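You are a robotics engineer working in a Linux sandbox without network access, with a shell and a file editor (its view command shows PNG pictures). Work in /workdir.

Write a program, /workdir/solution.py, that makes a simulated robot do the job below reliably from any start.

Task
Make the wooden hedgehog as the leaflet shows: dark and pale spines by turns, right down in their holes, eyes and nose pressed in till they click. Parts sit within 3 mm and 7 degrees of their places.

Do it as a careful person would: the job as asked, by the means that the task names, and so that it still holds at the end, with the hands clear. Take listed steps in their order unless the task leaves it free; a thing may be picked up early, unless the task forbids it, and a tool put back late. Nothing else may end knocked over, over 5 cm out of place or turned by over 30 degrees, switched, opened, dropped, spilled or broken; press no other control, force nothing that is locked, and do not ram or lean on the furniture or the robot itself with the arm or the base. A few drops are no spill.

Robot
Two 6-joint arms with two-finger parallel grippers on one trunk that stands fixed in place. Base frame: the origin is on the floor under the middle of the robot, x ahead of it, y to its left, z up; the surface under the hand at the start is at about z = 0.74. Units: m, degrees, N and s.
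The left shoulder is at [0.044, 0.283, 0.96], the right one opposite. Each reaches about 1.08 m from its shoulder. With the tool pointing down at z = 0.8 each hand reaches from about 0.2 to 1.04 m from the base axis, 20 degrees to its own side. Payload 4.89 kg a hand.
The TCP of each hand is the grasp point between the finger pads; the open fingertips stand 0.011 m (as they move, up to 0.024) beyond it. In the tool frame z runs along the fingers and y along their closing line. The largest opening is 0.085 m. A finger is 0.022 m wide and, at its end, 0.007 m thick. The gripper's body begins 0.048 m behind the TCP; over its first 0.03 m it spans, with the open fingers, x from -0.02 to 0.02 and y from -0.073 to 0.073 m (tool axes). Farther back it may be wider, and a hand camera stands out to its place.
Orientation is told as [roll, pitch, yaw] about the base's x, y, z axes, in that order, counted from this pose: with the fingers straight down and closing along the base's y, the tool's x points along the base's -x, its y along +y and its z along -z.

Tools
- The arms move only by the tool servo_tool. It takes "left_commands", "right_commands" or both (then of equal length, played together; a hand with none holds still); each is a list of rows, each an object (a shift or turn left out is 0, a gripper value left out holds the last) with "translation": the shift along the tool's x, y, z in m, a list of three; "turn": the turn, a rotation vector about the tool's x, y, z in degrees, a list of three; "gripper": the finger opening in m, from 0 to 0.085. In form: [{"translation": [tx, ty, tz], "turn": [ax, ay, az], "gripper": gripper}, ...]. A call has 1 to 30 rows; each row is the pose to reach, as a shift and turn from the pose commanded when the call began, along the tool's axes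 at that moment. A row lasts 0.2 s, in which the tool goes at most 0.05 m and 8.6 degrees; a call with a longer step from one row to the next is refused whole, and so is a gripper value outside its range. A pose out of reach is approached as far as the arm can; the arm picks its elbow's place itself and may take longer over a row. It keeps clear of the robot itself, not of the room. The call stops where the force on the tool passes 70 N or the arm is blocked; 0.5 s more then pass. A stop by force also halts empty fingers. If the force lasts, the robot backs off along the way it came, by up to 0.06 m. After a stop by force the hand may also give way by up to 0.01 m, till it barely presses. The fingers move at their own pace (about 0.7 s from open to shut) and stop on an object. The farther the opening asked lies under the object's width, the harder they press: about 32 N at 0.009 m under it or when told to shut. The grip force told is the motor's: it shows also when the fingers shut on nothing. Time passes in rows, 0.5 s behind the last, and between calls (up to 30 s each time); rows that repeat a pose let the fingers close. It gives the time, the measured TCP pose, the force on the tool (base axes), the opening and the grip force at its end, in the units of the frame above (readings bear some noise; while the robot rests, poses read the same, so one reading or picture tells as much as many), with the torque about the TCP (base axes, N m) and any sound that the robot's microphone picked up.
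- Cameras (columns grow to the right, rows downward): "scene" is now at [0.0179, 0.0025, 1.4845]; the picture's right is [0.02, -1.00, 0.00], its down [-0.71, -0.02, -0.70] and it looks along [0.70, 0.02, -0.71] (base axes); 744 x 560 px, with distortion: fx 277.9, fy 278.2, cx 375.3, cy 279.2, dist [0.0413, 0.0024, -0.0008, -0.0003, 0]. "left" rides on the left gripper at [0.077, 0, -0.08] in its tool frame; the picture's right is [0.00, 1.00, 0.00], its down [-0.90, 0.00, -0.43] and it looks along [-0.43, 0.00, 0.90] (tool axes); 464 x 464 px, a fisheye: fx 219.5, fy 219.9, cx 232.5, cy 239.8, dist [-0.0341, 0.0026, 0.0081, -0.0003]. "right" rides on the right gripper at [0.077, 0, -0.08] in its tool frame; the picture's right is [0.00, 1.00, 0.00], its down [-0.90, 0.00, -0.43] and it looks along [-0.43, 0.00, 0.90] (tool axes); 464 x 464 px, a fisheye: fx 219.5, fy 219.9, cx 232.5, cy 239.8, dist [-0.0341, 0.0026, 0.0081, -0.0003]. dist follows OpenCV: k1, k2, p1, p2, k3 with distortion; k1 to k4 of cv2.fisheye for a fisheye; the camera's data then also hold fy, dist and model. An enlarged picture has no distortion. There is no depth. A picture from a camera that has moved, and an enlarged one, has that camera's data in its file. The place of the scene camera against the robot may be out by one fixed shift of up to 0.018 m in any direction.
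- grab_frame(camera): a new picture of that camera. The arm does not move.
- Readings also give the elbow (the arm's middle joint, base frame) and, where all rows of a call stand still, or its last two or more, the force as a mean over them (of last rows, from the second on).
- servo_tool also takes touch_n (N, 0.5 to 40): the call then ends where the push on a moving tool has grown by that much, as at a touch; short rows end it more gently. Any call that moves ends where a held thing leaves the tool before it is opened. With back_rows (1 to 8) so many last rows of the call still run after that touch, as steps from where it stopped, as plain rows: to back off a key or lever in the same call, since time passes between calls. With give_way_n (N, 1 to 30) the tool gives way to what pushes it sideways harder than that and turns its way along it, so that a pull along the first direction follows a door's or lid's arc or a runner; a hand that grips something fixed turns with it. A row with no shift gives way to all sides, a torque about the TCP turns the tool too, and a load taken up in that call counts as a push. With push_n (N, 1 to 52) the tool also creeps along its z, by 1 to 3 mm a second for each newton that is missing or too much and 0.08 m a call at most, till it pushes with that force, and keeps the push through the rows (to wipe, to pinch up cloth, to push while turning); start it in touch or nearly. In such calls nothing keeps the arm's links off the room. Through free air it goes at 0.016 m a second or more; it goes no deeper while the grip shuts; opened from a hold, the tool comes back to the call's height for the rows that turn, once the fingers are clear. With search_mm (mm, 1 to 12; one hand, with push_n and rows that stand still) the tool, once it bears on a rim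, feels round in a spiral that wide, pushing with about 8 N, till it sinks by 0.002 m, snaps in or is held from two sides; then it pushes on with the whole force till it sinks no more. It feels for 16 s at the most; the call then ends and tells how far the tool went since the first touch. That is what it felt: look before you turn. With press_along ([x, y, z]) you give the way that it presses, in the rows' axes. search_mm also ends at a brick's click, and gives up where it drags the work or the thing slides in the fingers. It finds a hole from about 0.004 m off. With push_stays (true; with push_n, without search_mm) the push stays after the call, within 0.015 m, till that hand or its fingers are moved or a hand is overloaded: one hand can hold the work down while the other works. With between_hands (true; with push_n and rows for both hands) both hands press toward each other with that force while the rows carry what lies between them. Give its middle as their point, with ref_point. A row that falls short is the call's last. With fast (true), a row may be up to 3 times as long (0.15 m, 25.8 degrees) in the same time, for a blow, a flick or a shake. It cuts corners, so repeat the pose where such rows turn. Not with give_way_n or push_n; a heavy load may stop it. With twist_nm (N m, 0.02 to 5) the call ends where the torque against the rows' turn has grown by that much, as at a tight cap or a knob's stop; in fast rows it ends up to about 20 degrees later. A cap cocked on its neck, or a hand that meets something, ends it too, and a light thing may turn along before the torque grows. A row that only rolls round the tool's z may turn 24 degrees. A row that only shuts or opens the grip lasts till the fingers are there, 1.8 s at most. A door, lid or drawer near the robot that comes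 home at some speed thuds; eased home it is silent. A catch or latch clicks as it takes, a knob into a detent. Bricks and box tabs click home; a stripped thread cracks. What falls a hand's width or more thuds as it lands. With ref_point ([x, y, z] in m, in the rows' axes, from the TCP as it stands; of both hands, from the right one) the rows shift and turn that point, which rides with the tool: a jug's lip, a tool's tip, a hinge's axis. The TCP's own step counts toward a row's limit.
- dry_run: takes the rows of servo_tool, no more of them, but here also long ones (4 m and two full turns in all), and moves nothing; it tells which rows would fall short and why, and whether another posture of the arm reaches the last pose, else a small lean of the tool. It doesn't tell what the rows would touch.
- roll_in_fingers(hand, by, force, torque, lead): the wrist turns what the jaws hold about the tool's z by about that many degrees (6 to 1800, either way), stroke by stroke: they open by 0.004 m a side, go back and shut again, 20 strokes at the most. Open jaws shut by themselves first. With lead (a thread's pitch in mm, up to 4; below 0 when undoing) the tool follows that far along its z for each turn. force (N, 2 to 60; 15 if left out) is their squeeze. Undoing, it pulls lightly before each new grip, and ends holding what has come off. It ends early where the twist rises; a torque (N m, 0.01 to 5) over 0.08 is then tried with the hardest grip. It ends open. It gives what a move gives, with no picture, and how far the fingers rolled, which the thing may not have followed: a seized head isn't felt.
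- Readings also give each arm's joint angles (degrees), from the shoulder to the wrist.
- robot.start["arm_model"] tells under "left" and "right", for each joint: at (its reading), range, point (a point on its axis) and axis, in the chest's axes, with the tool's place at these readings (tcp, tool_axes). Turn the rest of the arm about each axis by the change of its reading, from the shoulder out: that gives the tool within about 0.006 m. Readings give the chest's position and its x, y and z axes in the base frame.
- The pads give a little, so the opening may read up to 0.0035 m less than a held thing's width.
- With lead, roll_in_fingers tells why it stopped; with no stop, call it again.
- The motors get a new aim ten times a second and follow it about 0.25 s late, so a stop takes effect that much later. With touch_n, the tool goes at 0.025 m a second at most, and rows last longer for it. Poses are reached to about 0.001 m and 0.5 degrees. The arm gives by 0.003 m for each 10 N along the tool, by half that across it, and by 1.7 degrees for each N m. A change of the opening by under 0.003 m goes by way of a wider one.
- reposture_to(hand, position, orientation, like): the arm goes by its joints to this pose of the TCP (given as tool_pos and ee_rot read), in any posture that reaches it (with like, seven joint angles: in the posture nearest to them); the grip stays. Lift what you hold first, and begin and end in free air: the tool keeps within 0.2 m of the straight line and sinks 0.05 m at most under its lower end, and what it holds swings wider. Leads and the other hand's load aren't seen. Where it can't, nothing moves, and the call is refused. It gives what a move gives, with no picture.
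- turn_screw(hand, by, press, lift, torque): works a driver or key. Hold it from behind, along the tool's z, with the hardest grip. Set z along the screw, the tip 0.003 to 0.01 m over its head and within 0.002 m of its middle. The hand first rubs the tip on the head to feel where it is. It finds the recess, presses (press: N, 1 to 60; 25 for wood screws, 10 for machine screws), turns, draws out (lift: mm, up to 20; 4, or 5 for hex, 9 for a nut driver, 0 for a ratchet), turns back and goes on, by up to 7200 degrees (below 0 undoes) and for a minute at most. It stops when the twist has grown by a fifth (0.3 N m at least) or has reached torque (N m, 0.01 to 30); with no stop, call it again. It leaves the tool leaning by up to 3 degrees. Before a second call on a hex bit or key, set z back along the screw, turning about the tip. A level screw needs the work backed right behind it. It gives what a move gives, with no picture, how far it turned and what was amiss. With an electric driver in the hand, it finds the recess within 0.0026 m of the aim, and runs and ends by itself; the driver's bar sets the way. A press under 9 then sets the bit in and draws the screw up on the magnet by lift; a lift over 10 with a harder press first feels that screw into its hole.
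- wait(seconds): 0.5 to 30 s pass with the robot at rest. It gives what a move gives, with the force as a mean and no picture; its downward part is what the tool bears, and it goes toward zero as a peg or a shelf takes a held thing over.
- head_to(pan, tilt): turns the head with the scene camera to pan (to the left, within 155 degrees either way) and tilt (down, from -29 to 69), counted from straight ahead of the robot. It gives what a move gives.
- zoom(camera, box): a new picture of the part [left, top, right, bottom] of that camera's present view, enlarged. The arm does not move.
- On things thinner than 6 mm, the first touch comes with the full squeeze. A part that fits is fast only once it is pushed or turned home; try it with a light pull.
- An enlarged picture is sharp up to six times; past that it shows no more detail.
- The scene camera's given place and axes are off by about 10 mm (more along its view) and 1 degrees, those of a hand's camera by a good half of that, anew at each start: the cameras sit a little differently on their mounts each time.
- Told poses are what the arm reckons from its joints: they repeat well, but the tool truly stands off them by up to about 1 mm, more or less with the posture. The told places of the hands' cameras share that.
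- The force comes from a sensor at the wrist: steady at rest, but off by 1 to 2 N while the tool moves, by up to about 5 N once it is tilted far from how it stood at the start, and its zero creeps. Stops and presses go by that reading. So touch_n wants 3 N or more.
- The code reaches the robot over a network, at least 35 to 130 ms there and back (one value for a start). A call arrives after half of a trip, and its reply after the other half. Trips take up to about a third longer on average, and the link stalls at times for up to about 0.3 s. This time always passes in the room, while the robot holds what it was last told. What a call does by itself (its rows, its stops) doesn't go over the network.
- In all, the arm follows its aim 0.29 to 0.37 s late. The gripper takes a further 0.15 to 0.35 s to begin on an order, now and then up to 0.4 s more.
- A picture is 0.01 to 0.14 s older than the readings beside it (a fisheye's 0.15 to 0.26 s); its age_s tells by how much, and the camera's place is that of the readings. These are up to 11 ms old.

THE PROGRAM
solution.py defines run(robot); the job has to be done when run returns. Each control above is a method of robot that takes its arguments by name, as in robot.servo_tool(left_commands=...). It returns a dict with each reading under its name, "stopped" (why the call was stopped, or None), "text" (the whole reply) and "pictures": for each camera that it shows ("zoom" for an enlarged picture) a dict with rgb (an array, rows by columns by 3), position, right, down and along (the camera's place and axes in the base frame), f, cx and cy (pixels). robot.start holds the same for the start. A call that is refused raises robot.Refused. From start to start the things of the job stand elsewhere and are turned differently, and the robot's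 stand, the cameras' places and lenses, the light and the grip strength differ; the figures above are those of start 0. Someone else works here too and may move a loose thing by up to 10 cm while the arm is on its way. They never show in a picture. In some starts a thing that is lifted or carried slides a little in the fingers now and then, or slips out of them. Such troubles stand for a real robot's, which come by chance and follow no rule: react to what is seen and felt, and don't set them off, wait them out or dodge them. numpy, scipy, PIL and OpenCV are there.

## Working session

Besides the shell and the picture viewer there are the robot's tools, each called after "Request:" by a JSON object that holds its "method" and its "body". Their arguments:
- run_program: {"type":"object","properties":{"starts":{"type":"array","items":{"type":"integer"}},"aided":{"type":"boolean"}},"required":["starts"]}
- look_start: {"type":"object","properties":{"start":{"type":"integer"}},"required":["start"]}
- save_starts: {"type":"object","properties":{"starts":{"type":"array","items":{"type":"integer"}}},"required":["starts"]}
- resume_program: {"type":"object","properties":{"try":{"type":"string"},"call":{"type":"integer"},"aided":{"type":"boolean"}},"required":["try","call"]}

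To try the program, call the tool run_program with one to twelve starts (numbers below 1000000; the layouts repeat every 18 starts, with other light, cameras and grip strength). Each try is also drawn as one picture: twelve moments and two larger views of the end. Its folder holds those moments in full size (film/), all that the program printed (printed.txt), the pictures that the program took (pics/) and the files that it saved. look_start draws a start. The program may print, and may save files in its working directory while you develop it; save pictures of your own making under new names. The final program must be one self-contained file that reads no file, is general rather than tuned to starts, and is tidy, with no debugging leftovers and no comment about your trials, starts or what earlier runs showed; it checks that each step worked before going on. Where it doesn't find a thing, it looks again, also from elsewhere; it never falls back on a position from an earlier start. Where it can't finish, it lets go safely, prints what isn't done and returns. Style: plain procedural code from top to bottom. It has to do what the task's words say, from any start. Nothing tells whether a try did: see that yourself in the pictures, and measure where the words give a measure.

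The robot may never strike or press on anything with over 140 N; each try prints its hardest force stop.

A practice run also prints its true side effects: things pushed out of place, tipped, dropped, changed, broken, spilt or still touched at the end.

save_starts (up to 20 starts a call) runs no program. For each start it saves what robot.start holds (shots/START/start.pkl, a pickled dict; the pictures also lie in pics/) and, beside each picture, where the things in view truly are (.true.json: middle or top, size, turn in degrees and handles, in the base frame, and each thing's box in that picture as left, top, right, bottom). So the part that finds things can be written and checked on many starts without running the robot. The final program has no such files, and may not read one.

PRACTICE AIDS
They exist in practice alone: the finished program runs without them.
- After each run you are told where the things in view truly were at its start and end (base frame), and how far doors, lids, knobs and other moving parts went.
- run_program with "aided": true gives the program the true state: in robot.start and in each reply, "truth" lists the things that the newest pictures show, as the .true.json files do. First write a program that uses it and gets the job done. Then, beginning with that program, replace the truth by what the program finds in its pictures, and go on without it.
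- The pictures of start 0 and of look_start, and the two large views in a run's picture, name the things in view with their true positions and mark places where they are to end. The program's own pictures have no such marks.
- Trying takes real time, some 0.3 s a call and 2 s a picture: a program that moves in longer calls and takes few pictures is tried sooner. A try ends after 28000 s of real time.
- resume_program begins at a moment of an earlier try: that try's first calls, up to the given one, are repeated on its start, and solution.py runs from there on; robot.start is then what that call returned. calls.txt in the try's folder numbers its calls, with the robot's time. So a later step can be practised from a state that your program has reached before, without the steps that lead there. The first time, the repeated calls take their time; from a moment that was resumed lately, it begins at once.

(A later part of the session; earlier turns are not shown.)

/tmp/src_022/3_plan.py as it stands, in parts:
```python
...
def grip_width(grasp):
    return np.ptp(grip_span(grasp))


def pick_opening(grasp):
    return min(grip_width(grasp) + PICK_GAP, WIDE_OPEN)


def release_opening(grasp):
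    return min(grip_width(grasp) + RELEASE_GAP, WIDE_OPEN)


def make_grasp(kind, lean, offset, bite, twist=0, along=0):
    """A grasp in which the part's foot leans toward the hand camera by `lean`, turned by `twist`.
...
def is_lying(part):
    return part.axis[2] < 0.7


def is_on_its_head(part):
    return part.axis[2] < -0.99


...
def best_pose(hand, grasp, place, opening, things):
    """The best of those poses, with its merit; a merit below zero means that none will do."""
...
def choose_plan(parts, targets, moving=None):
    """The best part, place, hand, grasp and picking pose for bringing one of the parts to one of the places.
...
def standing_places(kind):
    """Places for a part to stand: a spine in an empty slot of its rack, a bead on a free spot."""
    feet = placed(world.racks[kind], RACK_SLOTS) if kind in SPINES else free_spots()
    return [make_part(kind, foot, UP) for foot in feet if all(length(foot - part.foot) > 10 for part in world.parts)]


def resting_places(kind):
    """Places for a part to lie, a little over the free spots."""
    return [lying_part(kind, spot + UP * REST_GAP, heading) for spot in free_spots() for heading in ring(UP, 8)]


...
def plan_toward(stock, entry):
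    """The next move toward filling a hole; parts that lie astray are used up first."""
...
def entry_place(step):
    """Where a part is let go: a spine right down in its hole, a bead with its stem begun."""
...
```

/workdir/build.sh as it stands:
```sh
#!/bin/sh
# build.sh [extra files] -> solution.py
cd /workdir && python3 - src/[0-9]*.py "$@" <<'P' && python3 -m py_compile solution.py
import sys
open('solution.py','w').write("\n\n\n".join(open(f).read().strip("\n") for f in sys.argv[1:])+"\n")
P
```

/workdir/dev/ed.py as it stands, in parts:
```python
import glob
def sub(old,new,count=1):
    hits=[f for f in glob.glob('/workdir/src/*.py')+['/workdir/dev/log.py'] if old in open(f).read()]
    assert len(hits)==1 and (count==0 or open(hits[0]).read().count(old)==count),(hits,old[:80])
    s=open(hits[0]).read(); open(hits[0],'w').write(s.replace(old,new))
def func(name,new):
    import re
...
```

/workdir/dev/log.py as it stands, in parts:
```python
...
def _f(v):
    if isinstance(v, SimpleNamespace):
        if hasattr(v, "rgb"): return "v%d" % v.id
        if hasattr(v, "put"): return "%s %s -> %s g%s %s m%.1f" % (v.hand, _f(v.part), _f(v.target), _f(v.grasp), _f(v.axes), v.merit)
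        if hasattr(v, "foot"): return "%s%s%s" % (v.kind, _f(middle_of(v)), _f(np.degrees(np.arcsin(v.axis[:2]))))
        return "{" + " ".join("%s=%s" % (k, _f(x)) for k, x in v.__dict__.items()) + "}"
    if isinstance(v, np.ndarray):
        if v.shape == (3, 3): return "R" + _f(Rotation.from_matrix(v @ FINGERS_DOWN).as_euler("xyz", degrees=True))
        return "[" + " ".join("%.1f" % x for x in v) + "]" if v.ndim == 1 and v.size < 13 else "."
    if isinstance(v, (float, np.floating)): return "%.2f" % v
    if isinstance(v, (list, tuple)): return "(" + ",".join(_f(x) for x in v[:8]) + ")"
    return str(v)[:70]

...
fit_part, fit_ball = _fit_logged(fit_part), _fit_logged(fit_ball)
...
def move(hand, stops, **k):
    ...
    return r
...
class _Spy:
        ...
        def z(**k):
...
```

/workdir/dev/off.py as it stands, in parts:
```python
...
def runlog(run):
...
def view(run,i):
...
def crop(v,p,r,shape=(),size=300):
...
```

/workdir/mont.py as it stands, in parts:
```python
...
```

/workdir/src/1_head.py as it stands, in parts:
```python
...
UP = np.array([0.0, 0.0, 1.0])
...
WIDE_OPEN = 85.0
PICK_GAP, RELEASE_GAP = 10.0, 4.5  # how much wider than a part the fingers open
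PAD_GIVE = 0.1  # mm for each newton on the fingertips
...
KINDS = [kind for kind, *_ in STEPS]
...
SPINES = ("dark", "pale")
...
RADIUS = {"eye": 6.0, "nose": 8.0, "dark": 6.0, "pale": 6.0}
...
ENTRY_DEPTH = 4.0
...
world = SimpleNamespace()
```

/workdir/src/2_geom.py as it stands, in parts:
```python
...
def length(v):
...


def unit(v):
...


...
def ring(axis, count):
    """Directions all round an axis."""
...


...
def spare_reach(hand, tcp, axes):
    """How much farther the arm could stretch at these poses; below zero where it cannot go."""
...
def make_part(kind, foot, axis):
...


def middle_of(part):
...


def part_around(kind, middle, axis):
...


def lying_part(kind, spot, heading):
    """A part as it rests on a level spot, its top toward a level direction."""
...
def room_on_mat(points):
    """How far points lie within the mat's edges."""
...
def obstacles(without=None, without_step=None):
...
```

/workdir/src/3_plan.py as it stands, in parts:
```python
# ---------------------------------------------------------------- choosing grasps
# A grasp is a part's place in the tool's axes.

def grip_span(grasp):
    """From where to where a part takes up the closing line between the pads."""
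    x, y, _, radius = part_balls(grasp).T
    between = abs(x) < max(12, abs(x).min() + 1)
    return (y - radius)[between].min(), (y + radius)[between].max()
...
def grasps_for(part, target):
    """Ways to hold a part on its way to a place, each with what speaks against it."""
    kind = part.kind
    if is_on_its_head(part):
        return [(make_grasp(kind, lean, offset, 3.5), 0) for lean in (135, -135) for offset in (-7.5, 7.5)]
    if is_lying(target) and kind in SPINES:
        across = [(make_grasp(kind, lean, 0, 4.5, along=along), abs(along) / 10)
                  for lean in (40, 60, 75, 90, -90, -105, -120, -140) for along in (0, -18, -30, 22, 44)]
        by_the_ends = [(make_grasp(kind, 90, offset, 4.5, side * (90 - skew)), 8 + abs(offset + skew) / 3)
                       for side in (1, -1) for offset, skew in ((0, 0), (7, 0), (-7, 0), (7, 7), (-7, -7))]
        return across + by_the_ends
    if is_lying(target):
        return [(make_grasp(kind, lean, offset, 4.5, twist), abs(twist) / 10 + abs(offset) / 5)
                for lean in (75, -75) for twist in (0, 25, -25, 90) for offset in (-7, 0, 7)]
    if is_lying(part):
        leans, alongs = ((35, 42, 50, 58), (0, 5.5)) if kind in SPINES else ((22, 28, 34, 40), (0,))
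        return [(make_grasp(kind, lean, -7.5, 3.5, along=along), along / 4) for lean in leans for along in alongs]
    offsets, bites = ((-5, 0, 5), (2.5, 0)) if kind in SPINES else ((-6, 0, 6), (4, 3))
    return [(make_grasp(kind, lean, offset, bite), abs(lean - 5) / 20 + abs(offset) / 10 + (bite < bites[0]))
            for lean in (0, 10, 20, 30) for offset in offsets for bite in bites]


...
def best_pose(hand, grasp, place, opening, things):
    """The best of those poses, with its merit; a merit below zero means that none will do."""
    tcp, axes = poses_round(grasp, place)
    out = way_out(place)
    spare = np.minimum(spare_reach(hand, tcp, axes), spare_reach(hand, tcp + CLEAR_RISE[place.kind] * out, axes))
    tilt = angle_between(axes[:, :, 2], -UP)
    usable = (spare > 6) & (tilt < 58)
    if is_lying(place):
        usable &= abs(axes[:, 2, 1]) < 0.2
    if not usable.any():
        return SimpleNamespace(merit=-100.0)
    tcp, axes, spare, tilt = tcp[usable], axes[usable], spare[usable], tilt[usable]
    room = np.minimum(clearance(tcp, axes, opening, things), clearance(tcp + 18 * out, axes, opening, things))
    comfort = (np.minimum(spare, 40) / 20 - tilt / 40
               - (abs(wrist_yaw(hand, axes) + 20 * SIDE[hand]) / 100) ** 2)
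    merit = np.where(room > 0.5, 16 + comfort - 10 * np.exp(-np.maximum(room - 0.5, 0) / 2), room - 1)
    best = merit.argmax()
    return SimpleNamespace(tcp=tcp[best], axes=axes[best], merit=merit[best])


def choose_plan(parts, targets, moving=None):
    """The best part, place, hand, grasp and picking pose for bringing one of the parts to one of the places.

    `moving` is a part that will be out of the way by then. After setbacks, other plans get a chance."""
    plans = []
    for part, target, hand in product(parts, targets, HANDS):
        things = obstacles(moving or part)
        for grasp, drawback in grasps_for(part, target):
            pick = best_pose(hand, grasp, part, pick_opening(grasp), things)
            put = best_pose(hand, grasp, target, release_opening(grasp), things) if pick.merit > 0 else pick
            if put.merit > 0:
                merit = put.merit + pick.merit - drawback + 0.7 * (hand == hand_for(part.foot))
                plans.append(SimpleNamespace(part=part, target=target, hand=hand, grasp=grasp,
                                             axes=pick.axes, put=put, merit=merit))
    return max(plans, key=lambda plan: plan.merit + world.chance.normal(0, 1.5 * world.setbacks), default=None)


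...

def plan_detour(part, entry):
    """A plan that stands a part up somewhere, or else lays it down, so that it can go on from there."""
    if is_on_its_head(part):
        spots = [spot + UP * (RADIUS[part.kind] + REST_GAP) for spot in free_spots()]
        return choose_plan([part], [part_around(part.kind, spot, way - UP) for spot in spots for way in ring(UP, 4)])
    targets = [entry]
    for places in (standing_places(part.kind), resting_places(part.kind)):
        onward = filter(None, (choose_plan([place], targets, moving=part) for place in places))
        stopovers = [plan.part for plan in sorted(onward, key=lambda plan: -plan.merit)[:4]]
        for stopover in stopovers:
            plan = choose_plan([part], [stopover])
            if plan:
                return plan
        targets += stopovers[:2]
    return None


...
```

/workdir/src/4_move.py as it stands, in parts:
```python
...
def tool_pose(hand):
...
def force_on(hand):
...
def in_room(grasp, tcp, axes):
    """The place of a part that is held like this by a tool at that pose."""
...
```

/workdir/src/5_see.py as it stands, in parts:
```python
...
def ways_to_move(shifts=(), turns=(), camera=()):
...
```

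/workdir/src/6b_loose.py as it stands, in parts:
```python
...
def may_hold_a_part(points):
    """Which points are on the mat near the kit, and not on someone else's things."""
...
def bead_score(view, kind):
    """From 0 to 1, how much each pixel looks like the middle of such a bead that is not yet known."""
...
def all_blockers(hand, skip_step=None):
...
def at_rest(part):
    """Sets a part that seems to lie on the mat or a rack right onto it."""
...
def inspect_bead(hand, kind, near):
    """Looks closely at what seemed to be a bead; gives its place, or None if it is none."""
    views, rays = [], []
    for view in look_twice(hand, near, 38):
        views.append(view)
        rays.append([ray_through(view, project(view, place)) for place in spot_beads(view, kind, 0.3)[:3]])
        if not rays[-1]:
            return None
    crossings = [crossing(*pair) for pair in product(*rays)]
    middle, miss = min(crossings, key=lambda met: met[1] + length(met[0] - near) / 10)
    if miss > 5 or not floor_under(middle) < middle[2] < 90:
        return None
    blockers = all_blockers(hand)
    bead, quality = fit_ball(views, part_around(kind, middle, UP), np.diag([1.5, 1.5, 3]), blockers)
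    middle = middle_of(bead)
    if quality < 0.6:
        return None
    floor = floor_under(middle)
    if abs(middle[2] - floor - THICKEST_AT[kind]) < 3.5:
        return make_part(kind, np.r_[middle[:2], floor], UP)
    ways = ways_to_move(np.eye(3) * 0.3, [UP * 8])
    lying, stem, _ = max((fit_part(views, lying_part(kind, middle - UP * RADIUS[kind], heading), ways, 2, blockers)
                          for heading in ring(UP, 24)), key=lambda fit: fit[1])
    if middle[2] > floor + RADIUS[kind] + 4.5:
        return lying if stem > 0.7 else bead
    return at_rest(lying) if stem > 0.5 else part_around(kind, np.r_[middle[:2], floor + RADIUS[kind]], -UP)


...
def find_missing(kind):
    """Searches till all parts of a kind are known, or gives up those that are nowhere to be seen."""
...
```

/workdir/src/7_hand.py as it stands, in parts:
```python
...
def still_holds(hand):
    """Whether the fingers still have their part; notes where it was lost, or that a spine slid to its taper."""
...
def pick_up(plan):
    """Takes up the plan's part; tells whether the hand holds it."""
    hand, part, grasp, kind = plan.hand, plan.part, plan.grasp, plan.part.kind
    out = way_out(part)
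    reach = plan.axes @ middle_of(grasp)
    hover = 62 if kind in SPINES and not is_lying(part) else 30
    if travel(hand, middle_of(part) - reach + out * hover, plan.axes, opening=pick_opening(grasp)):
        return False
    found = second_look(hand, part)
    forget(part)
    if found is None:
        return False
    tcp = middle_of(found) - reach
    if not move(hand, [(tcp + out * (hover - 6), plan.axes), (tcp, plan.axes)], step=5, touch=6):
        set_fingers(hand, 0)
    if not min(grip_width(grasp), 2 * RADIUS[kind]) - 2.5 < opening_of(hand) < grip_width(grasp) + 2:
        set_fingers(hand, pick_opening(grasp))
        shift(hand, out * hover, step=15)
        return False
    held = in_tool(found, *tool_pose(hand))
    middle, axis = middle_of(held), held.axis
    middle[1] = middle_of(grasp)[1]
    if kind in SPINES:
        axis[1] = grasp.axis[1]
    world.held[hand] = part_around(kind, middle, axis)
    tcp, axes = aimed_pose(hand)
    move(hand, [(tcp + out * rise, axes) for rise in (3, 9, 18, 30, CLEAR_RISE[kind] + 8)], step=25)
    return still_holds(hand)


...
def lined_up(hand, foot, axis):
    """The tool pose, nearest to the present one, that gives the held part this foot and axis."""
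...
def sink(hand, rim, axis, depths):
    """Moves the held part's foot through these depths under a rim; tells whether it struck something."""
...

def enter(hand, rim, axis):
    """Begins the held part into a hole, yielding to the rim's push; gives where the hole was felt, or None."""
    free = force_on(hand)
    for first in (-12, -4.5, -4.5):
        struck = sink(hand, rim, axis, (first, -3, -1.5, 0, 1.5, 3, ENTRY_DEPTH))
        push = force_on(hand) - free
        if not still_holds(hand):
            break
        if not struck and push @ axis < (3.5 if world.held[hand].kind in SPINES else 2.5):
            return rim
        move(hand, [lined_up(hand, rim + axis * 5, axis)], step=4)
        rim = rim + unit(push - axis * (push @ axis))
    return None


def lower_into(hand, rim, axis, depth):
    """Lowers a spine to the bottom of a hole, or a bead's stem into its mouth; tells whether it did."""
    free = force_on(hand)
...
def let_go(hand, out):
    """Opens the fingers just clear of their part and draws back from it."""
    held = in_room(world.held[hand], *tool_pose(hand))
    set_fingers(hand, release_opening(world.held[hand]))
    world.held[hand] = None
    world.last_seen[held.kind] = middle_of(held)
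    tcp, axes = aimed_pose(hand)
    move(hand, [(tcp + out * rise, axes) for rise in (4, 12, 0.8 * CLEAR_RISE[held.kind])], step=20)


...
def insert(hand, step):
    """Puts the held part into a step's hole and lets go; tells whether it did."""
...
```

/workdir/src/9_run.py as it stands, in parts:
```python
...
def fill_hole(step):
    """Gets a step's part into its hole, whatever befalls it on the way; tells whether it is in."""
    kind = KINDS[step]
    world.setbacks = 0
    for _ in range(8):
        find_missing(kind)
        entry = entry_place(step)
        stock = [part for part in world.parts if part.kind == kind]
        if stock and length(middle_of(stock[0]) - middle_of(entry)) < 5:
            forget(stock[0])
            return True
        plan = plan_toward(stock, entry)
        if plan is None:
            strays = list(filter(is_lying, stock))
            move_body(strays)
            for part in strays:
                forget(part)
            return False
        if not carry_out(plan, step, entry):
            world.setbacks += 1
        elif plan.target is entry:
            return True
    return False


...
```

```bash
cd /workdir && awk '$1>=95 && $1<=101 || $1>=177 && $1<=200 || $1>=655 && $1<=800' runs/023_start117/log.txt | grep -v -E "fit_body|fingers" | cut -c1-200 | head -64
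```

```text
 101   fit_ball (v17,v18) (eye[696.4 145.2 25.1][0.0 0.0],0.95) by [0.2 -0.3 -1.1] ERR [0.4 0.2 0.1] tilt 0/0
 101  inspect_bead -> eye[696.4 145.2 24.0][-0.0 -0.0]
 101  >inspect_bead right eye [667.5 -4.1 10.0]
 177    fit_ball (v35,v36) (eye[696.4 145.2 25.3][0.0 0.0],0.96) by [0.2 -0.2 -0.9] ERR [0.4 0.2 0.3] tilt 0/0
 177   inspect_bead -> eye[696.4 145.2 24.0][-0.0 -0.0]
 177  fill_hole -> False
 177  >fill_hole 2
 177   >pick_up right nose[673.5 -307.9 17.0][0.0 0.0] -> nose[758.7 25.7 36.6][0.0 0.0] gnose[-6.0 0.0 19.9][0.0 0.0] R[0.0 0.0 65.0] m32.3
 188    fit_ball (v37) (nose[673.5 -309.1 17.0][0.0 0.0],0.08) by [0.0 -1.2 0.0] ERR [-73.5 9.9 0.5] tilt 0/180
 188   pick_up -> False
 192   find_body right -> True
 195   >inspect_bead right nose [746.3 -320.2 10.0]
 200    fit_ball (v40,v41) (nose[747.1 -319.4 8.4][0.0 0.0],0.92) by [0.1 -0.1 -0.8] ERR [0.1 -0.4 -8.1] tilt 0/180
 200   inspect_bead -> nose[747.1 -319.4 8.0][-0.0 -0.0]
 200  fill_hole -> False
 200  >fill_hole 2
 656   >inspect_bead right nose [746.2 -319.1 10.0]
 661    fit_ball (v153,v154) (nose[747.3 -319.2 8.0][0.0 0.0],0.94) by [0.2 -0.1 -1.1] ERR [0.3 -0.2 -8.5] tilt 0/180
 661   inspect_bead -> nose[747.3 -319.2 8.0][-0.0 -0.0]
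 661   >pick_up right nose[747.3 -319.2 8.0][-0.0 -0.0] -> nose[679.4 19.2 12.0][45.0 -0.0] gnose[-7.5 0.0 20.4][-45.0 0.0] R[-0.0 45.0 85.0] m35.0
 668    fit_ball (v155) (nose[747.2 -319.3 8.0][-0.0 -0.0],0.97) by [-0.2 -0.1 0.0] ERR [0.2 -0.3 0.5] tilt 180/180
 670    move right [748.0 -310.1 27.7] R[-0.1 45.0 85.0] off [0.1 0.1 -0.0] 0.10 F [-1.6 -2.9 -0.3] w 26.40  
 673   pick_up -> True
 673   >lay_down right [671.9 19.2 32.4] R[-0.0 0.0 -0.0]
 681    move right [672.1 18.7 27.7] R[-0.1 0.0 0.2] off [0.2 -0.5 -0.2] 0.22 F [-0.7 -0.4 -0.4] w 15.50  
 684   lay_down -> True
 687   find_body right -> True
 696   >inspect_bead left nose [668.9 20.9 10.0]
 700    fit_ball (v158,v159) (nose[669.5 21.2 6.9][0.0 0.0],0.91) by [0.1 -0.1 -0.3] ERR [4.5 -0.8 -3.6] tilt 0/76
 700   inspect_bead -> nose[669.4 21.2 8.0][72.8 -5.0]
 700   >pick_up right nose[669.4 21.2 8.0][72.8 -5.0] -> nose[639.4 -320.8 12.0][42.7 42.7] gnose[0.0 0.0 19.4][-61.1 -24.1] R[-0.6 -1.3 19.8] m31.6
 713    fit_ball (v160) (nose[669.2 20.0 8.0][72.8 -5.0],0.84) by [-0.2 -1.3 0.0] ERR [-0.1 -1.7 0.7] tilt 74/76
 716    move right [669.3 20.1 27.4] R[-0.5 -1.1 19.9] off [0.6 0.1 0.0] 0.21 F [-0.7 -0.3 -0.1] w 26.40  
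 719   pick_up -> True
 719   >lay_down right [636.8 -318.8 31.1] R[-9.4 2.6 67.1]
 724    move right [637.3 -319.0 26.8] R[-9.3 2.5 67.3] off [0.5 -0.2 0.2] 0.25 F [-0.8 -0.4 1.5] w 14.90 stopped in row 8 (right hand): the force on the tool changed 
 727   lay_down -> True
 732   find_body right -> True
 735   >inspect_bead right nose [639.2 -321.8 10.0]
 739    fit_ball (v163,v164) (nose[639.4 -321.3 7.6][0.0 0.0],0.91) by [0.2 -0.0 -1.0] ERR [3.4 2.7 -3.9] tilt 0/76
 739   inspect_bead -> nose[639.5 -321.3 8.0][37.5 47.8]
 739   >pick_up right nose[639.5 -321.3 8.0][37.5 47.8] -> nose[759.6 25.5 36.8][0.0 0.0] gnose[-7.5 0.0 20.4][-28.0 0.0] R[-0.0 45.6 50.6] m32.7
 745    fit_ball (v165) (nose[639.7 -321.7 8.0][37.5 47.8],0.86) by [0.2 -0.3 0.0] ERR [0.9 -1.0 -0.3] tilt 74/76
 747    move right [646.0 -314.2 28.0] R[-0.1 45.5 50.5] off [0.4 0.2 0.4] 0.13 F [-1.7 -2.6 -1.4] w 26.40  
 750   pick_up -> True
 750   >insert right 2
 762     fit_part (v168) (nose[759.5 24.2 61.6][-3.3 3.5],0.90,0.66) by [0.1 -0.2 -0.1] ERR [-0.3 -0.1 0.1] tilt 5/2
 762    look_at_load right -> True
 765    move right [753.1 39.9 53.1] R[-1.4 -23.6 -64.2] off [-0.6 0.3 0.2] 0.31 F [-0.9 -0.6 0.3] w 16.10  
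 768   insert -> True
 768     fit_ball (v169) (nose[759.4 24.8 34.6][0.0 0.0],0.85) by [-0.2 -0.2 0.0] ERR [0.4 -2.2 0.1] tilt 0/0
 768    standing_out (v169) 2 -> 0.02
 768   is_in_hole right 2 -> True
 768  fill_hole -> True
 768  >press_home 2
 784   move right [759.0 26.1 64.6] R[-0.3 -0.1 74.8] off [-0.2 0.3 3.8] 0.37 F [-2.2 -1.0 7.4] w 0.00  heard: snap
 785  press_home -> True
 785  >check_work
 788   find_body right -> True
```

```bash
cd /workdir && cat > /tmp/a.py <<'E'
exec(open('/workdir/dev/off.py').read())
ims=[]
for run,ids,kind,m in (('023_start117',(17,18),'eye',[696.4,145.2,25.1]),('023_start117',(40,41),'nose',[747.1,-319.4,8.4]),('023_start122',(32,33),'eye',[620.8,227.5,5.2]),('023_start122',(50,51),'eye',[746.6,-20.4,45.0]),('023_start122',(37,38),'eye',[668,-91.7,6])):
    vs=[view(run,i) for i in ids]; m=np.array(m)
    bl=all_blockers(vs[0].hand)
    ways=ways_to_move(np.eye(3)*0.3,np.eye(3)[:2]*5)
    r=[fit_part(vs,part_around(kind,m,a),ways,2,bl)[1] for a in (UP,-UP)]
    ways = ways_to_move(np.eye(3) * 0.3, [UP * 8])
    print(run,ids,'stand %.2f head %.2f'%tuple(r),'lying %.2f'%max(fit_part(vs, lying_part(kind, m - UP * RADIUS[kind], h), ways, 2, bl)[1] for h in ring(UP,24)))
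    ims+=[crop(v,m,18,size=200) for v in vs]
cv2.imwrite('/tmp/m.png',np.vstack([np.hstack(ims[0::2]),np.hstack(ims[1::2])]))
E
python3 /tmp/a.py; cat dev/mc.py; grep "fell short" runs/023_start108/log.txt | cut -c1-250
```

```text
023_start117 (17, 18) stand 0.63 head 0.03 lying 0.15
023_start117 (40, 41) stand 0.69 head 0.75 lying 0.36
023_start122 (32, 33) stand 0.44 head 0.85 lying 0.21
023_start122 (50, 51) stand 0.15 head 0.11 lying 0.41
023_start122 (37, 38) stand 0.42 head 0.40 lying 0.67
exec(open('/workdir/dev/off.py').read())
LAY=[(754,-83,164,740,155),(812,41,-85,790,205),(721,-44,66,740,105),(773,-95,3,740,105),(722,9,173,740,155),(757,55,88,790,205),(790,-19,34,790,155),(757,12,-160,790,155),(835,-15,-84,790,155),(772,-41,-79,740,105),(716,-21,-100,740,155),(723,4,-32,740,155),(744,11,6,740,155),(831,-107,-111,790,105),(718,4,132,740,155),(741,53,26,740,155),(791,66,13,790,155),(802,-78,-156,790,105)]
def setup(s):
    bx,by,yaw,x0,y0=LAY[s]
    world.body=np.array([bx,by,0,yaw],float); world.racks={'dark':np.array([x0+18,y0+20,0,0.]),'pale':np.array([x0+18,y0+20-370,0,0.])}
    world.parts=[make_part(k,placed(r,sl),UP) for k,r in world.racks.items() for sl in RACK_SLOTS]
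    d=np.array([x0-740,y0-155,0,0])
    world.clutter=BASE['clutter']+d; world.mat_from=BASE['mat_from']+d[:2]; world.mat_to=BASE['mat_to']+d[:2]; world.filled=[]
BASE=runlog('016_start0')[30]['state']
 118    move left [640.3 284.2 250.7] R[-13.4 -18.0 -42.6] off [-64.3 75.9 15.7] 39.36 F [0.1 0.2 -0.4] w 85.20 the arm fell short left hand out of reach, approached as far as the arm can: row 11 (row 11: the arm would meet the oth
```

View /tmp/m.png

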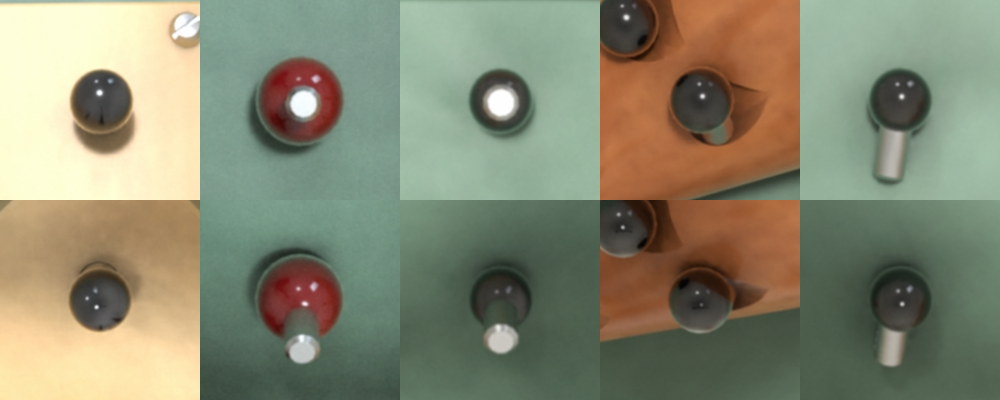

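```bash
cd /workdir && cp -r src /tmp/src_023 && cat > /tmp/e.py <<'E'
exec(open('/workdir/dev/ed.py').read())
sub('''    return at_rest(lying) if stem > 0.5 else part_around(kind, np.r_[middle[:2], floor + RADIUS[kind]], -UP)
''','''    upturned = part_around(kind, np.r_[middle[:2], floor + RADIUS[kind]], -UP)
    _, stem_on_top, _ = fit_part(views, upturned, ways_to_move(np.eye(3) * 0.5), 2, blockers)
    if stem > max(stem_on_top, 0.5):
        return at_rest(lying)
    in_a_slot = floor > 0 and stem_on_top < 0.4
    return bead if in_a_slot else upturned
''')
func('pick_opening','')
sub('''PICK_GAP, RELEASE_GAP = 10.0, 4.5  # how much wider than a part the fingers open''',
    '''PICK_GAP, NARROW_GAP = 10.0, 4.5  # how much wider than a part the fingers open''')
func('release_opening','''def opening_for(grasp, gap=NARROW_GAP):
    return min(grip_width(grasp) + gap, WIDE_OPEN)
''')
import re
for f in glob.glob('/workdir/src/*.py'):
    s=open(f).read(); open(f,'w').write(s.replace('release_opening(','opening_for('))
sub('''        return [(make_grasp(kind, lean, offset, 3.5), 0) for lean in (135, -135) for offset in (-7.5, 7.5)]
''','''        return [(make_grasp(kind, lean, offset, 3.5), 0)
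                for lean in (135, 160, 180, -160, -135) for offset in (-7.5, 7.5)]
''')
sub('''    comfort = (np.minimum(spare, 40) / 20 - tilt / 40
''','''    comfort = (np.minimum(spare, 40) / 20 - 4 * np.exp(-spare / 8) - tilt / 40
''')
sub('''    return SimpleNamespace(tcp=tcp[best], axes=axes[best], merit=merit[best])
''','''    return SimpleNamespace(tcp=tcp[best], axes=axes[best], opening=opening, merit=merit[best])


def best_pick(hand, grasp, part, things):
    """The best pose for taking a part; the fingers open less where nothing else will do."""
    pose = best_pose(hand, grasp, part, opening_for(grasp, PICK_GAP), things)
    if -10 < pose.merit < 0:
        pose = best_pose(hand, grasp, part, opening_for(grasp), things)
        pose.merit /= 3
    return pose
''')
sub('''best_pose(hand, grasp, part, pick_opening(grasp), things)''','''best_pick(hand, grasp, part, things)''')
sub('''axes=pick.axes, put=put''','''pick=pick, put=put''')
func('plan_detour','''def letting_go_place(part, place):
    """Where a part is let go to end up at a place: a bead on its head is left aslant, and tips over."""
    if is_on_its_head(part) and is_lying(place):
        return part_around(part.kind, middle_of(place), place.axis * [1, 1, 0] - UP)
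    return place


def next_moves(parts, entry):
    """Plans that go straight to a hole, then such as stand a part up or lay it down where it can go on."""
    yield choose_plan(parts, [entry])
    part, targets = parts[0], [entry]
    for places in (standing_places(part.kind), resting_places(part.kind)):
        onward = filter(None, (choose_plan([place], targets, moving=part) for place in places))
        stopovers = [plan.part for plan in sorted(onward, key=lambda plan: -plan.merit)[:4]]
        for stopover in stopovers:
            yield choose_plan([part], [letting_go_place(part, stopover)])
        targets += stopovers[:2]
''')
func('plan_toward','''def plan_toward(stock, entry, choosy):
    """The next move toward filling a hole; parts that lie astray are used up first.

    When choosy, it rather takes a lying part by an easy detour than by a cramped straight way."""
    standing = [part for part in stock if not is_lying(part)]
    groups = [[part] for part in stock if is_lying(part)] + [standing[:2], standing[2:]]
    for parts in filter(None, groups):
        cramped = []
        for plan in filter(None, next_moves(parts, entry)):
            if plan.merit > EASY_MERIT or not (choosy and is_lying(plan.part)):
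                return plan
            cramped.append(plan)
        if cramped:
            return max(cramped, key=lambda plan: plan.merit)
    return None
''')
sub('''# A grasp is a part's place in the tool's axes.

''','''# A grasp is a part's place in the tool's axes.

EASY_MERIT = 28.0


''')
sub('''    for _ in range(8):
        find_missing(kind)''','''    for moves in range(8):
        find_missing(kind)''')
sub('plan = plan_toward(stock, entry)','plan = plan_toward(stock, entry, choosy=moves < 5)')
sub('''    hand, part, grasp, kind = plan.hand, plan.part, plan.grasp, plan.part.kind
''','''    hand, part, grasp, kind, axes = plan.hand, plan.part, plan.grasp, plan.part.kind, plan.pick.axes
''')
sub('plan.axes','axes',0)
sub('pick_opening(grasp)','plan.pick.opening',0)
sub('_f(v.axes), v.merit','_f(v.pick.axes), v.merit')
func('enter','''def enter(hand, rim, axis):
    """Begins the held part into a hole, yielding to the rim's push; gives where the hole was felt, or None."""
    if spare_reach(hand, *lined_up(hand, rim + axis * 12, axis)) < 3:
        return None
    free = force_on(hand)
    for first in (-12, -4.5, -4.5):
        struck = sink(hand, rim, axis, (first, -3, -1.5, 0, 1.5, 3, ENTRY_DEPTH))
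        if not still_holds(hand):
            break
        part, push = in_room(world.held[hand], *tool_pose(hand)), force_on(hand) - free
        arrived = not struck and length(part.foot + axis * ENTRY_DEPTH - rim) < 3
        if arrived and push @ axis < (3.5 if part.kind in SPINES else 2.5):
            return rim
        move(hand, [lined_up(hand, rim + axis * 5, axis)], step=4)
        rim = rim + unit(push - axis * (push @ axis))
    return None
''')
E
python3 /tmp/e.py && ./build.sh && python3 dev/lint.py | head -8 && cat > /tmp/mc.py <<'E'
exec(open('/workdir/dev/mc.py').read())
rng=np.random.default_rng(int(sys.argv[1])); N=int(sys.argv[2])
runs={int(d.split('start')[1].split('/')[0])%18:d for d in sorted(glob.glob('/workdir/runs/02*/log.pkl'))}
if not os.path.exists('/tmp/states.pkl'):
    S={}
    for s,d in runs.items():
        L=pickle.load(open(d,'rb')); S[s]=next(z['state'] for z in L if z['tag']=='second_look')
    pickle.dump(S,open('/tmp/states.pkl','wb'))
S=pickle.load(open('/tmp/states.pkl','rb'))
import copy,collections
res=collections.Counter()
for n in range(N):
    s=rng.choice(list(S)); world.__dict__.update(copy.deepcopy(S[s])); world.setbacks=0
    step=rng.integers(3); kind=KINDS[step]; world.filled=list(range(step))
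    beads=[p for p in world.parts if p.kind==kind]
    if not beads: continue
    b=beads[0]; world.parts=[p for p in world.parts if p is not b and not (p.kind=='eye' and step>0)]
    while True:
        a=rng.uniform(0,7); p=b.foot*[1,1,0]+rng.uniform(30,100)*np.array([np.cos(a),np.sin(a),0])
        gap=length(obstacles()[:,:2]-p[:2]).min()
        if room_on_mat(p)>5 and gap>float(sys.argv[3]) and may_hold_a_part(p): break
    a=rng.uniform(0,7); mode=rng.choice(['head','lie'])
    part=part_around(kind,p+UP*RADIUS[kind],-UP) if mode=='head' else lying_part(kind,p,np.array([np.cos(a),np.sin(a),0]))
    out=[]; t=time.time()
    for k in range(6):
        world.parts.insert(0,part); entry=entry_place(step)
        plan=plan_toward([part],entry,k<4); world.parts.pop(0)
        if plan is None: out.append('NONE'); break
        out.append('%s%.0f'%('in' if plan.target is entry else 'lay' if is_lying(plan.target) else 'stand',plan.merit))
        if plan.target is entry: break
        T=plan.target; part=lying_part(kind,middle_of(T)*[1,1,0],unit(T.axis*[1,1,0])) if is_lying(T) else T
    res[len(out) if out[-1]!='NONE' else 'NONE']+=1
    if out[-1]=='NONE' or len(out)>2 or min(int(o[-2:].lstrip('ydn')) for o in out)<27: print(s,kind,mode,p,'gap %.0f'%gap,'clutter %.0f'%length(world.clutter[:,:2]-p[:2]).min(),out,'%.0fs'%(time.time()-t),flush=True)
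print(res)
E
python3 /tmp/mc.py 0 1 16; (timeout 500 python3 /tmp/mc.py 1 60 16 > /tmp/o1 & timeout 500 python3 /tmp/mc.py 2 60 16 > /tmp/o2; wait); cat /tmp/o1 /tmp/o2
```

```text
no doc begin
no doc run
Counter({'body': 45, 'held': 23, 'filled': 15, 'parts': 12, 'racks': 12, 'origin': 11, 'reading': 8, 'camera': 8, 'not_home': 8, 'clicks': 6, 'last_seen': 6, 'robot': 5, 'aim': 5, 'setbacks': 4, 'calibrated': 4, 'given_up': 4, 'mat_from': 3, 'mat_to': 3, 'clutter': 3, 'foreign': 3, 'chance': 2})
1984 lines
13 eye head [719.85 200.96   0.  ] gap 36 clutter 266 ['lay35', 'stand32', 'in29'] 6s
Counter({3: 1})
8 eye head [706.55 252.11   0.  ] gap 40 clutter 284 ['lay32', 'stand32', 'in30'] 6s
2 eye head [615.09 179.67   0.  ] gap 61 clutter 279 ['lay34', 'stand31', 'in30'] 6s
16 eye lie [802.57 235.48   0.  ] gap 19 clutter 178 ['lay31', 'stand31', 'in30'] 5s
13 eye head [805.6  210.84   0.  ] gap 45 clutter 208 ['lay35', 'stand32', 'in29'] 5s
9 eye lie [698.71  54.8    0.  ] gap 28 clutter 172 ['lay31', 'stand31', 'in30'] 5s
0 eye head [646.73 172.82   0.  ] gap 27 clutter 225 ['lay34', 'stand32', 'in29'] 6s
7 eye lie [659.64 244.63   0.  ] gap 21 clutter 300 ['lay28', 'stand31', 'in29'] 5s
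16 eye lie [683.95 184.69   0.  ] gap 40 clutter 267 ['lay33', 'stand31', 'in30'] 5s
5 eye head [790.92 315.     0.  ] gap 34 clutter 218 ['lay33', 'stand31', 'in30'] 5s
0 eye lie [620.13 211.75   0.  ] gap 17 clutter 256 ['lay28', 'stand32', 'in29'] 5s
12 eye head [632.39 196.56   0.  ] gap 27 clutter 249 ['lay33', 'stand31', 'in30'] 6s
17 eye head [766.63  50.6    0.  ] gap 32 clutter 170 ['lay33', 'stand31', 'in29'] 5s
17 nose lie [ 671.8  -282.43    0.  ] gap 52 clutter 101 ['lay36', 'stand32', 'in33'] 5s
6 eye lie [792.6  265.39   0.  ] gap 50 clutter 230 ['lay33', 'lay32', 'stand31', 'in30'] 8s
10 eye head [719.24  84.37   0.  ] gap 26 clutter 180 ['lay32', 'stand29', 'in29'] 6s
12 eye head [616.54 260.78   0.  ] gap 73 clutter 279 ['lay33', 'stand31', 'in30'] 6s
17 nose lie [ 710.91 -330.87    0.  ] gap 39 clutter 39 ['lay31', 'stand32', 'in33'] 5s
12 eye head [664.7  246.67   0.  ] gap 32 clutter 229 ['lay33', 'stand31', 'in30'] 6s
16 eye lie [786.52 252.85   0.  ] gap 36 clutter 202 ['lay25', 'stand31', 'in30'] 5s
3 eye head [615.22 127.65   0.  ] gap 59 clutter 281 ['lay35', 'stand31', 'in30'] 5s
7 nose head [794.98 -95.47   0.  ] gap 58 clutter 149 ['lay36', 'stand31', 'in33'] 5s
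9 eye lie [654.71 -30.35   0.  ] gap 74 clutter 220 ['lay32', 'stand31', 'in30'] 5s
11 eye lie [658.07 177.89   0.  ] gap 17 clutter 226 ['lay26', 'stand28', 'in30'] 6s
8 eye head [687.99 207.39   0.  ] gap 37 clutter 279 ['lay33', 'stand32', 'in30'] 6s
17 nose head [ 701.58 -184.71    0.  ] gap 29 clutter 182 ['lay35', 'stand33', 'in33'] 5s
7 eye lie [713.08 237.77   0.  ] gap 24 clutter 248 ['lay28', 'stand31', 'in29'] 6s
16 eye head [671.32 236.91   0.  ] gap 56 clutter 295 ['lay35', 'stand31', 'in30'] 6s
0 nose head [ 658.29 -158.33    0.  ] gap 16 clutter 155 ['lay33', 'stand34', 'in33'] 6s
2 eye lie [632.19 148.49   0.  ] gap 43 clutter 260 ['lay33', 'stand31', 'in29'] 6s
11 eye head [753.14 231.5    0.  ] gap 16 clutter 131 ['lay27', 'stand28', 'in30'] 6s
1 eye head [730.68 322.89   0.  ] gap 55 clutter 256 ['lay32', 'stand32', 'in30'] 6s
7 nose head [697.6 -97.9   0. ] gap 56 clutter 217 ['lay36', 'stand31', 'in33'] 6s
17 eye head [688.06  51.44   0.  ] gap 48 clutter 248 ['lay33', 'stand31', 'in29'] 6s
9 eye lie [657.9  -49.26   0.  ] gap 69 clutter 218 ['lay32', 'stand31', 'in29'] 6s
0 eye head [727.94 258.84   0.  ] gap 44 clutter 172 ['lay34', 'stand32', 'in29'] 6s
4 eye head [707.22  99.65   0.  ] gap 34 clutter 169 ['lay32', 'stand31', 'in29'] 8s
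15 eye head [619.78 252.96   0.  ] gap 66 clutter 296 ['lay33', 'stand30', 'in30'] 7s
4 eye lie [695.78  82.49   0.  ] gap 22 clutter 180 ['lay32', 'stand31', 'in29'] 7s
11 eye head [648.9  190.72   0.  ] gap 26 clutter 235 ['lay32', 'stand32', 'in30'] 6s
4 eye head [649.94  87.49   0.  ] gap 38 clutter 226 ['lay32', 'stand31', 'in29'] 7s
Counter({3: 39, 2: 18, 1: 2, 4: 1})
13 eye lie [776.79 191.81   0.  ] gap 26 clutter 215 ['lay20', 'stand31', 'in29'] 5s
15 eye lie [623.38 178.97   0.  ] gap 49 clutter 264 ['lay29', 'stand31', 'in30'] 5s
17 eye head [671.6   14.39   0.  ] gap 86 clutter 264 ['lay33', 'stand31', 'in29'] 5s
9 eye head [627.98 -22.98   0.  ] gap 102 clutter 246 ['lay32', 'stand31', 'in30'] 6s
0 eye lie [743.31 232.54   0.  ] gap 18 clutter 146 ['lay24', 'stand31', 'in29'] 6s
16 eye lie [767.82 241.47   0.  ] gap 25 clutter 211 ['lay24', 'stand31', 'in30'] 6s
0 eye head [639.99 259.31   0.  ] gap 56 clutter 251 ['lay34', 'stand32', 'in29'] 5s
0 eye head [745.71 271.11   0.  ] gap 57 clutter 164 ['lay34', 'stand32', 'in29'] 5s
2 eye head [628.08 194.22   0.  ] gap 54 clutter 268 ['lay34', 'stand31', 'in30'] 5s
17 eye head [686.88  49.26   0.  ] gap 50 clutter 250 ['lay33', 'stand31', 'in29'] 5s
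17 eye head [704.28   1.73   0.  ] gap 67 clutter 232 ['lay33', 'stand31', 'in29'] 5s
7 eye head [771.61 235.38   0.  ] gap 19 clutter 193 ['lay32', 'stand31', 'in29'] 6s
11 eye lie [745.25 265.2    0.  ] gap 50 clutter 145 ['lay32', 'stand32', 'in29'] 5s
1 eye lie [687.97 301.52   0.  ] gap 51 clutter 282 ['lay32', 'stand32', 'in30'] 5s
8 eye lie [755.65 247.61   0.  ] gap 32 clutter 242 ['lay33', 'stand32', 'in30'] 5s
13 eye head [695.59 159.34   0.  ] gap 29 clutter 267 ['lay35', 'stand32', 'in29'] 5s
10 eye lie [654.4  140.64   0.  ] gap 19 clutter 246 ['lay23', 'stand30', 'in30'] 5s
8 eye lie [762.97 238.53   0.  ] gap 23 clutter 230 ['lay24', 'stand31', 'in30'] 5s
7 eye head [730.77 241.3    0.  ] gap 25 clutter 233 ['lay32', 'stand31', 'in29'] 5s
7 eye head [660.16 195.43   0.  ] gap 58 clutter 288 ['lay32', 'stand31', 'in29'] 5s
15 eye lie [624.52 240.75   0.  ] gap 24 clutter 286 ['lay28', 'stand31', 'in30'] 5s
6 eye head [806.68 258.21   0.  ] gap 43 clutter 215 ['lay32', 'lay32', 'stand31', 'in30'] 8s
13 eye head [791.92 220.12   0.  ] gap 54 clutter 224 ['lay35', 'stand32', 'in29'] 5s
4 eye head [662.63  94.58   0.  ] gap 40 clutter 213 ['lay32', 'stand31', 'in29'] 6s
3 eye lie [677.44  53.25   0.  ] gap 19 clutter 219 ['lay32', 'stand31', 'in30'] 6s
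14 eye head [656.79 175.54   0.  ] gap 18 clutter 239 ['lay30', 'stand30', 'in29'] 7s
17 eye lie [729.86  30.07   0.  ] gap 53 clutter 206 ['lay32', 'stand31', 'in29'] 6s
8 eye lie [775.49 253.82   0.  ] gap 38 clutter 231 ['lay32', 'stand32', 'in29'] 6s
0 nose head [ 639.54 -156.36    0.  ] gap 35 clutter 161 ['lay36', 'stand34', 'in33'] 6s
9 eye head [649.66 -36.59   0.  ] gap 78 clutter 226 ['lay32', 'stand31', 'in29'] 7s
7 eye lie [716.02 243.35   0.  ] gap 28 clutter 247 ['lay32', 'stand31', 'in29'] 6s
14 eye head [696.38 249.11   0.  ] gap 32 clutter 205 ['lay32', 'stand30', 'in29'] 6s
4 nose head [635.   -90.04   0.  ] gap 68 clutter 226 ['lay36', 'stand31', 'in33'] 6s
5 eye lie [789.66 316.59   0.  ] gap 33 clutter 220 ['lay33', 'stand31', 'in30'] 5s
13 eye head [832.08 191.3    0.  ] gap 25 clutter 176 ['lay34', 'stand32', 'in29'] 5s
11 eye head [670.08 241.25   0.  ] gap 26 clutter 215 ['lay32', 'stand32', 'in29'] 6s
5 eye head [676.87 223.28   0.  ] gap 48 clutter 281 ['lay33', 'stand31', 'in30'] 5s
16 eye lie [758.76 235.44   0.  ] gap 19 clutter 216 ['lay19', 'stand30', 'in30'] 7s
Counter({3: 37, 2: 20, 1: 2, 4: 1})
```

```bash
cd /workdir; grep -h -E ">pick_up (left|right) (eye|nose)\[[-0-9. ]+ (6|8)\.0\].* -> (eye|nose)\[[-0-9. ]+ [34][0-9]\.[0-9]\]" runs/01[5-9]*/log.txt runs/02*/log.txt | sed -E 's/.*-> ([a-z]+).* g[a-z]+(.*)/\1 \2/'; echo; grep -h -E ">stand_up" runs/*/log.txt | grep -c -E "eye|nose";  grep -h -E ">pick_up (left|right) (dark|pale)\[[-0-9. ]+ 6\.0\].* -> [a-z]+\[[-0-9. ]+ [3-9][0-9]\.[0-9]\]" runs/02*/log.txt | sed -E 's/.*-> [a-z]+\[[-0-9.]+ [-0-9.]+ ([0-9]+).* m/z\1 m/' | tr '\n' ';'
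```

```text
nose [-7.5 0.0 20.4][-34.0 0.0] R[-6.2 39.4 40.6] m30.2
nose [-7.5 0.0 20.4][-34.0 0.0] R[-6.2 39.4 40.6] m31.4
nose [-7.5 0.0 20.4][-40.0 0.0] R[-0.0 33.6 -44.5] m31.7
nose [-7.5 0.0 20.4][-22.0 0.0] R[-7.7 51.3 24.6] m32.2
nose [-7.5 0.0 20.4][-40.0 0.0] R[-0.0 33.6 11.7] m32.0
nose [-7.5 0.0 20.4][-28.0 0.0] R[6.8 45.3 -88.6] m22.1
eye [-7.5 0.0 20.5][-22.0 0.0] R[0.0 55.9 88.5] m24.6
eye [-7.5 0.0 20.5][-40.0 0.0] R[0.0 37.9 58.6] m24.4
eye [-7.5 0.0 20.5][-22.0 0.0] R[-0.0 55.9 90.8] m24.5
nose [-7.5 0.0 20.4][-28.0 0.0] R[-0.0 45.6 50.6] m32.7
eye [-7.5 0.0 20.5][-28.0 0.0] R[-0.0 49.9 -135.1] m25.0
eye [-7.5 0.0 20.5][-28.0 0.0] R[-0.0 49.9 169.1] m21.7
eye [-7.5 0.0 20.5][-22.0 0.0] R[0.0 55.9 -68.6] m23.7

3
z62 m28.1;z72 m28.9;z32 m29.1;z62 m28.2;z62 m28.3;z62 m27.0;z62 m27.0;z32 m19.2;z58 m21.6;z65 m25.9;z72 m28.0;z72 m28.5;z62 m29.4;z62 m28.3;z58 m27.7;
```

```bash
cd /workdir && cat > /tmp/e.py <<'E'
exec(open('/workdir/dev/ed.py').read())
sub('''        onward = filter(None, (choose_plan([place], targets, moving=part) for place in places))
        stopovers = [plan.part for plan in sorted(onward, key=lambda plan: -plan.merit)[:4]]
''','''        onward = sorted(filter(None, (choose_plan([place], targets, moving=part) for place in places)),
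                        key=lambda plan: length(plan.part.foot - part.foot) / 150 - plan.merit)
        stopovers = [plan.part for plan in onward[:4]]
''')
E
python3 /tmp/e.py && cat > /tmp/a.py <<'E'
exec(open('/workdir/dev/off.py').read())
v=view('023_start122',52); part=[p for p in world.parts if p.kind=='eye'][0]
p=plan_toward([part],entry_place(1),True); print(part,p and (p.merit,p.pick.opening,p.target))
for run,i,k in (('023_start122',31,'eye'),('023_start122',32,'eye'),('023_start122',33,'eye'),('023_start122',36,'eye'),('023_start117',39,'nose'),('023_start117',40,'nose'),('023_start117',41,'nose')):
    v=view(run,i); print(run,i,runlog(run)[i]['tag'],bead_score(v,k).max())
v=view('023_start117',30); part=make_part('eye',[696.4,145.2,11.1],UP); world.parts=[q for q in world.parts if q.kind!='eye']+[part]
p=plan_toward([part],entry_place(1),True); print(p and (p.merit,p.pick.opening,p.grasp,p.target))
E
python3 /tmp/a.py
```

```text
namespace(kind='eye', foot=array([746.56, -20.37,  31.04]), axis=array([0., 0., 1.])) None
023_start122 31 search_views 0.48607206
023_start122 32 look_twice 0.5252824
023_start122 33 look_twice 0.5780907
023_start122 36 search_views 0.67803746
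023_start117 39 search_views 0.4855688
023_start117 40 look_twice 0.632834
023_start117 41 look_twice 0.7133859
(np.float64(24.698320677119476), np.float64(22.0), namespace(kind='eye', foot=array([-6.  ,  0.  , 34.99]), axis=array([ 0.,  0., -1.])), namespace(kind='eye', foot=array([752.92,  -6.04,  30.7 ]), axis=array([0., 0., 1.])))
```

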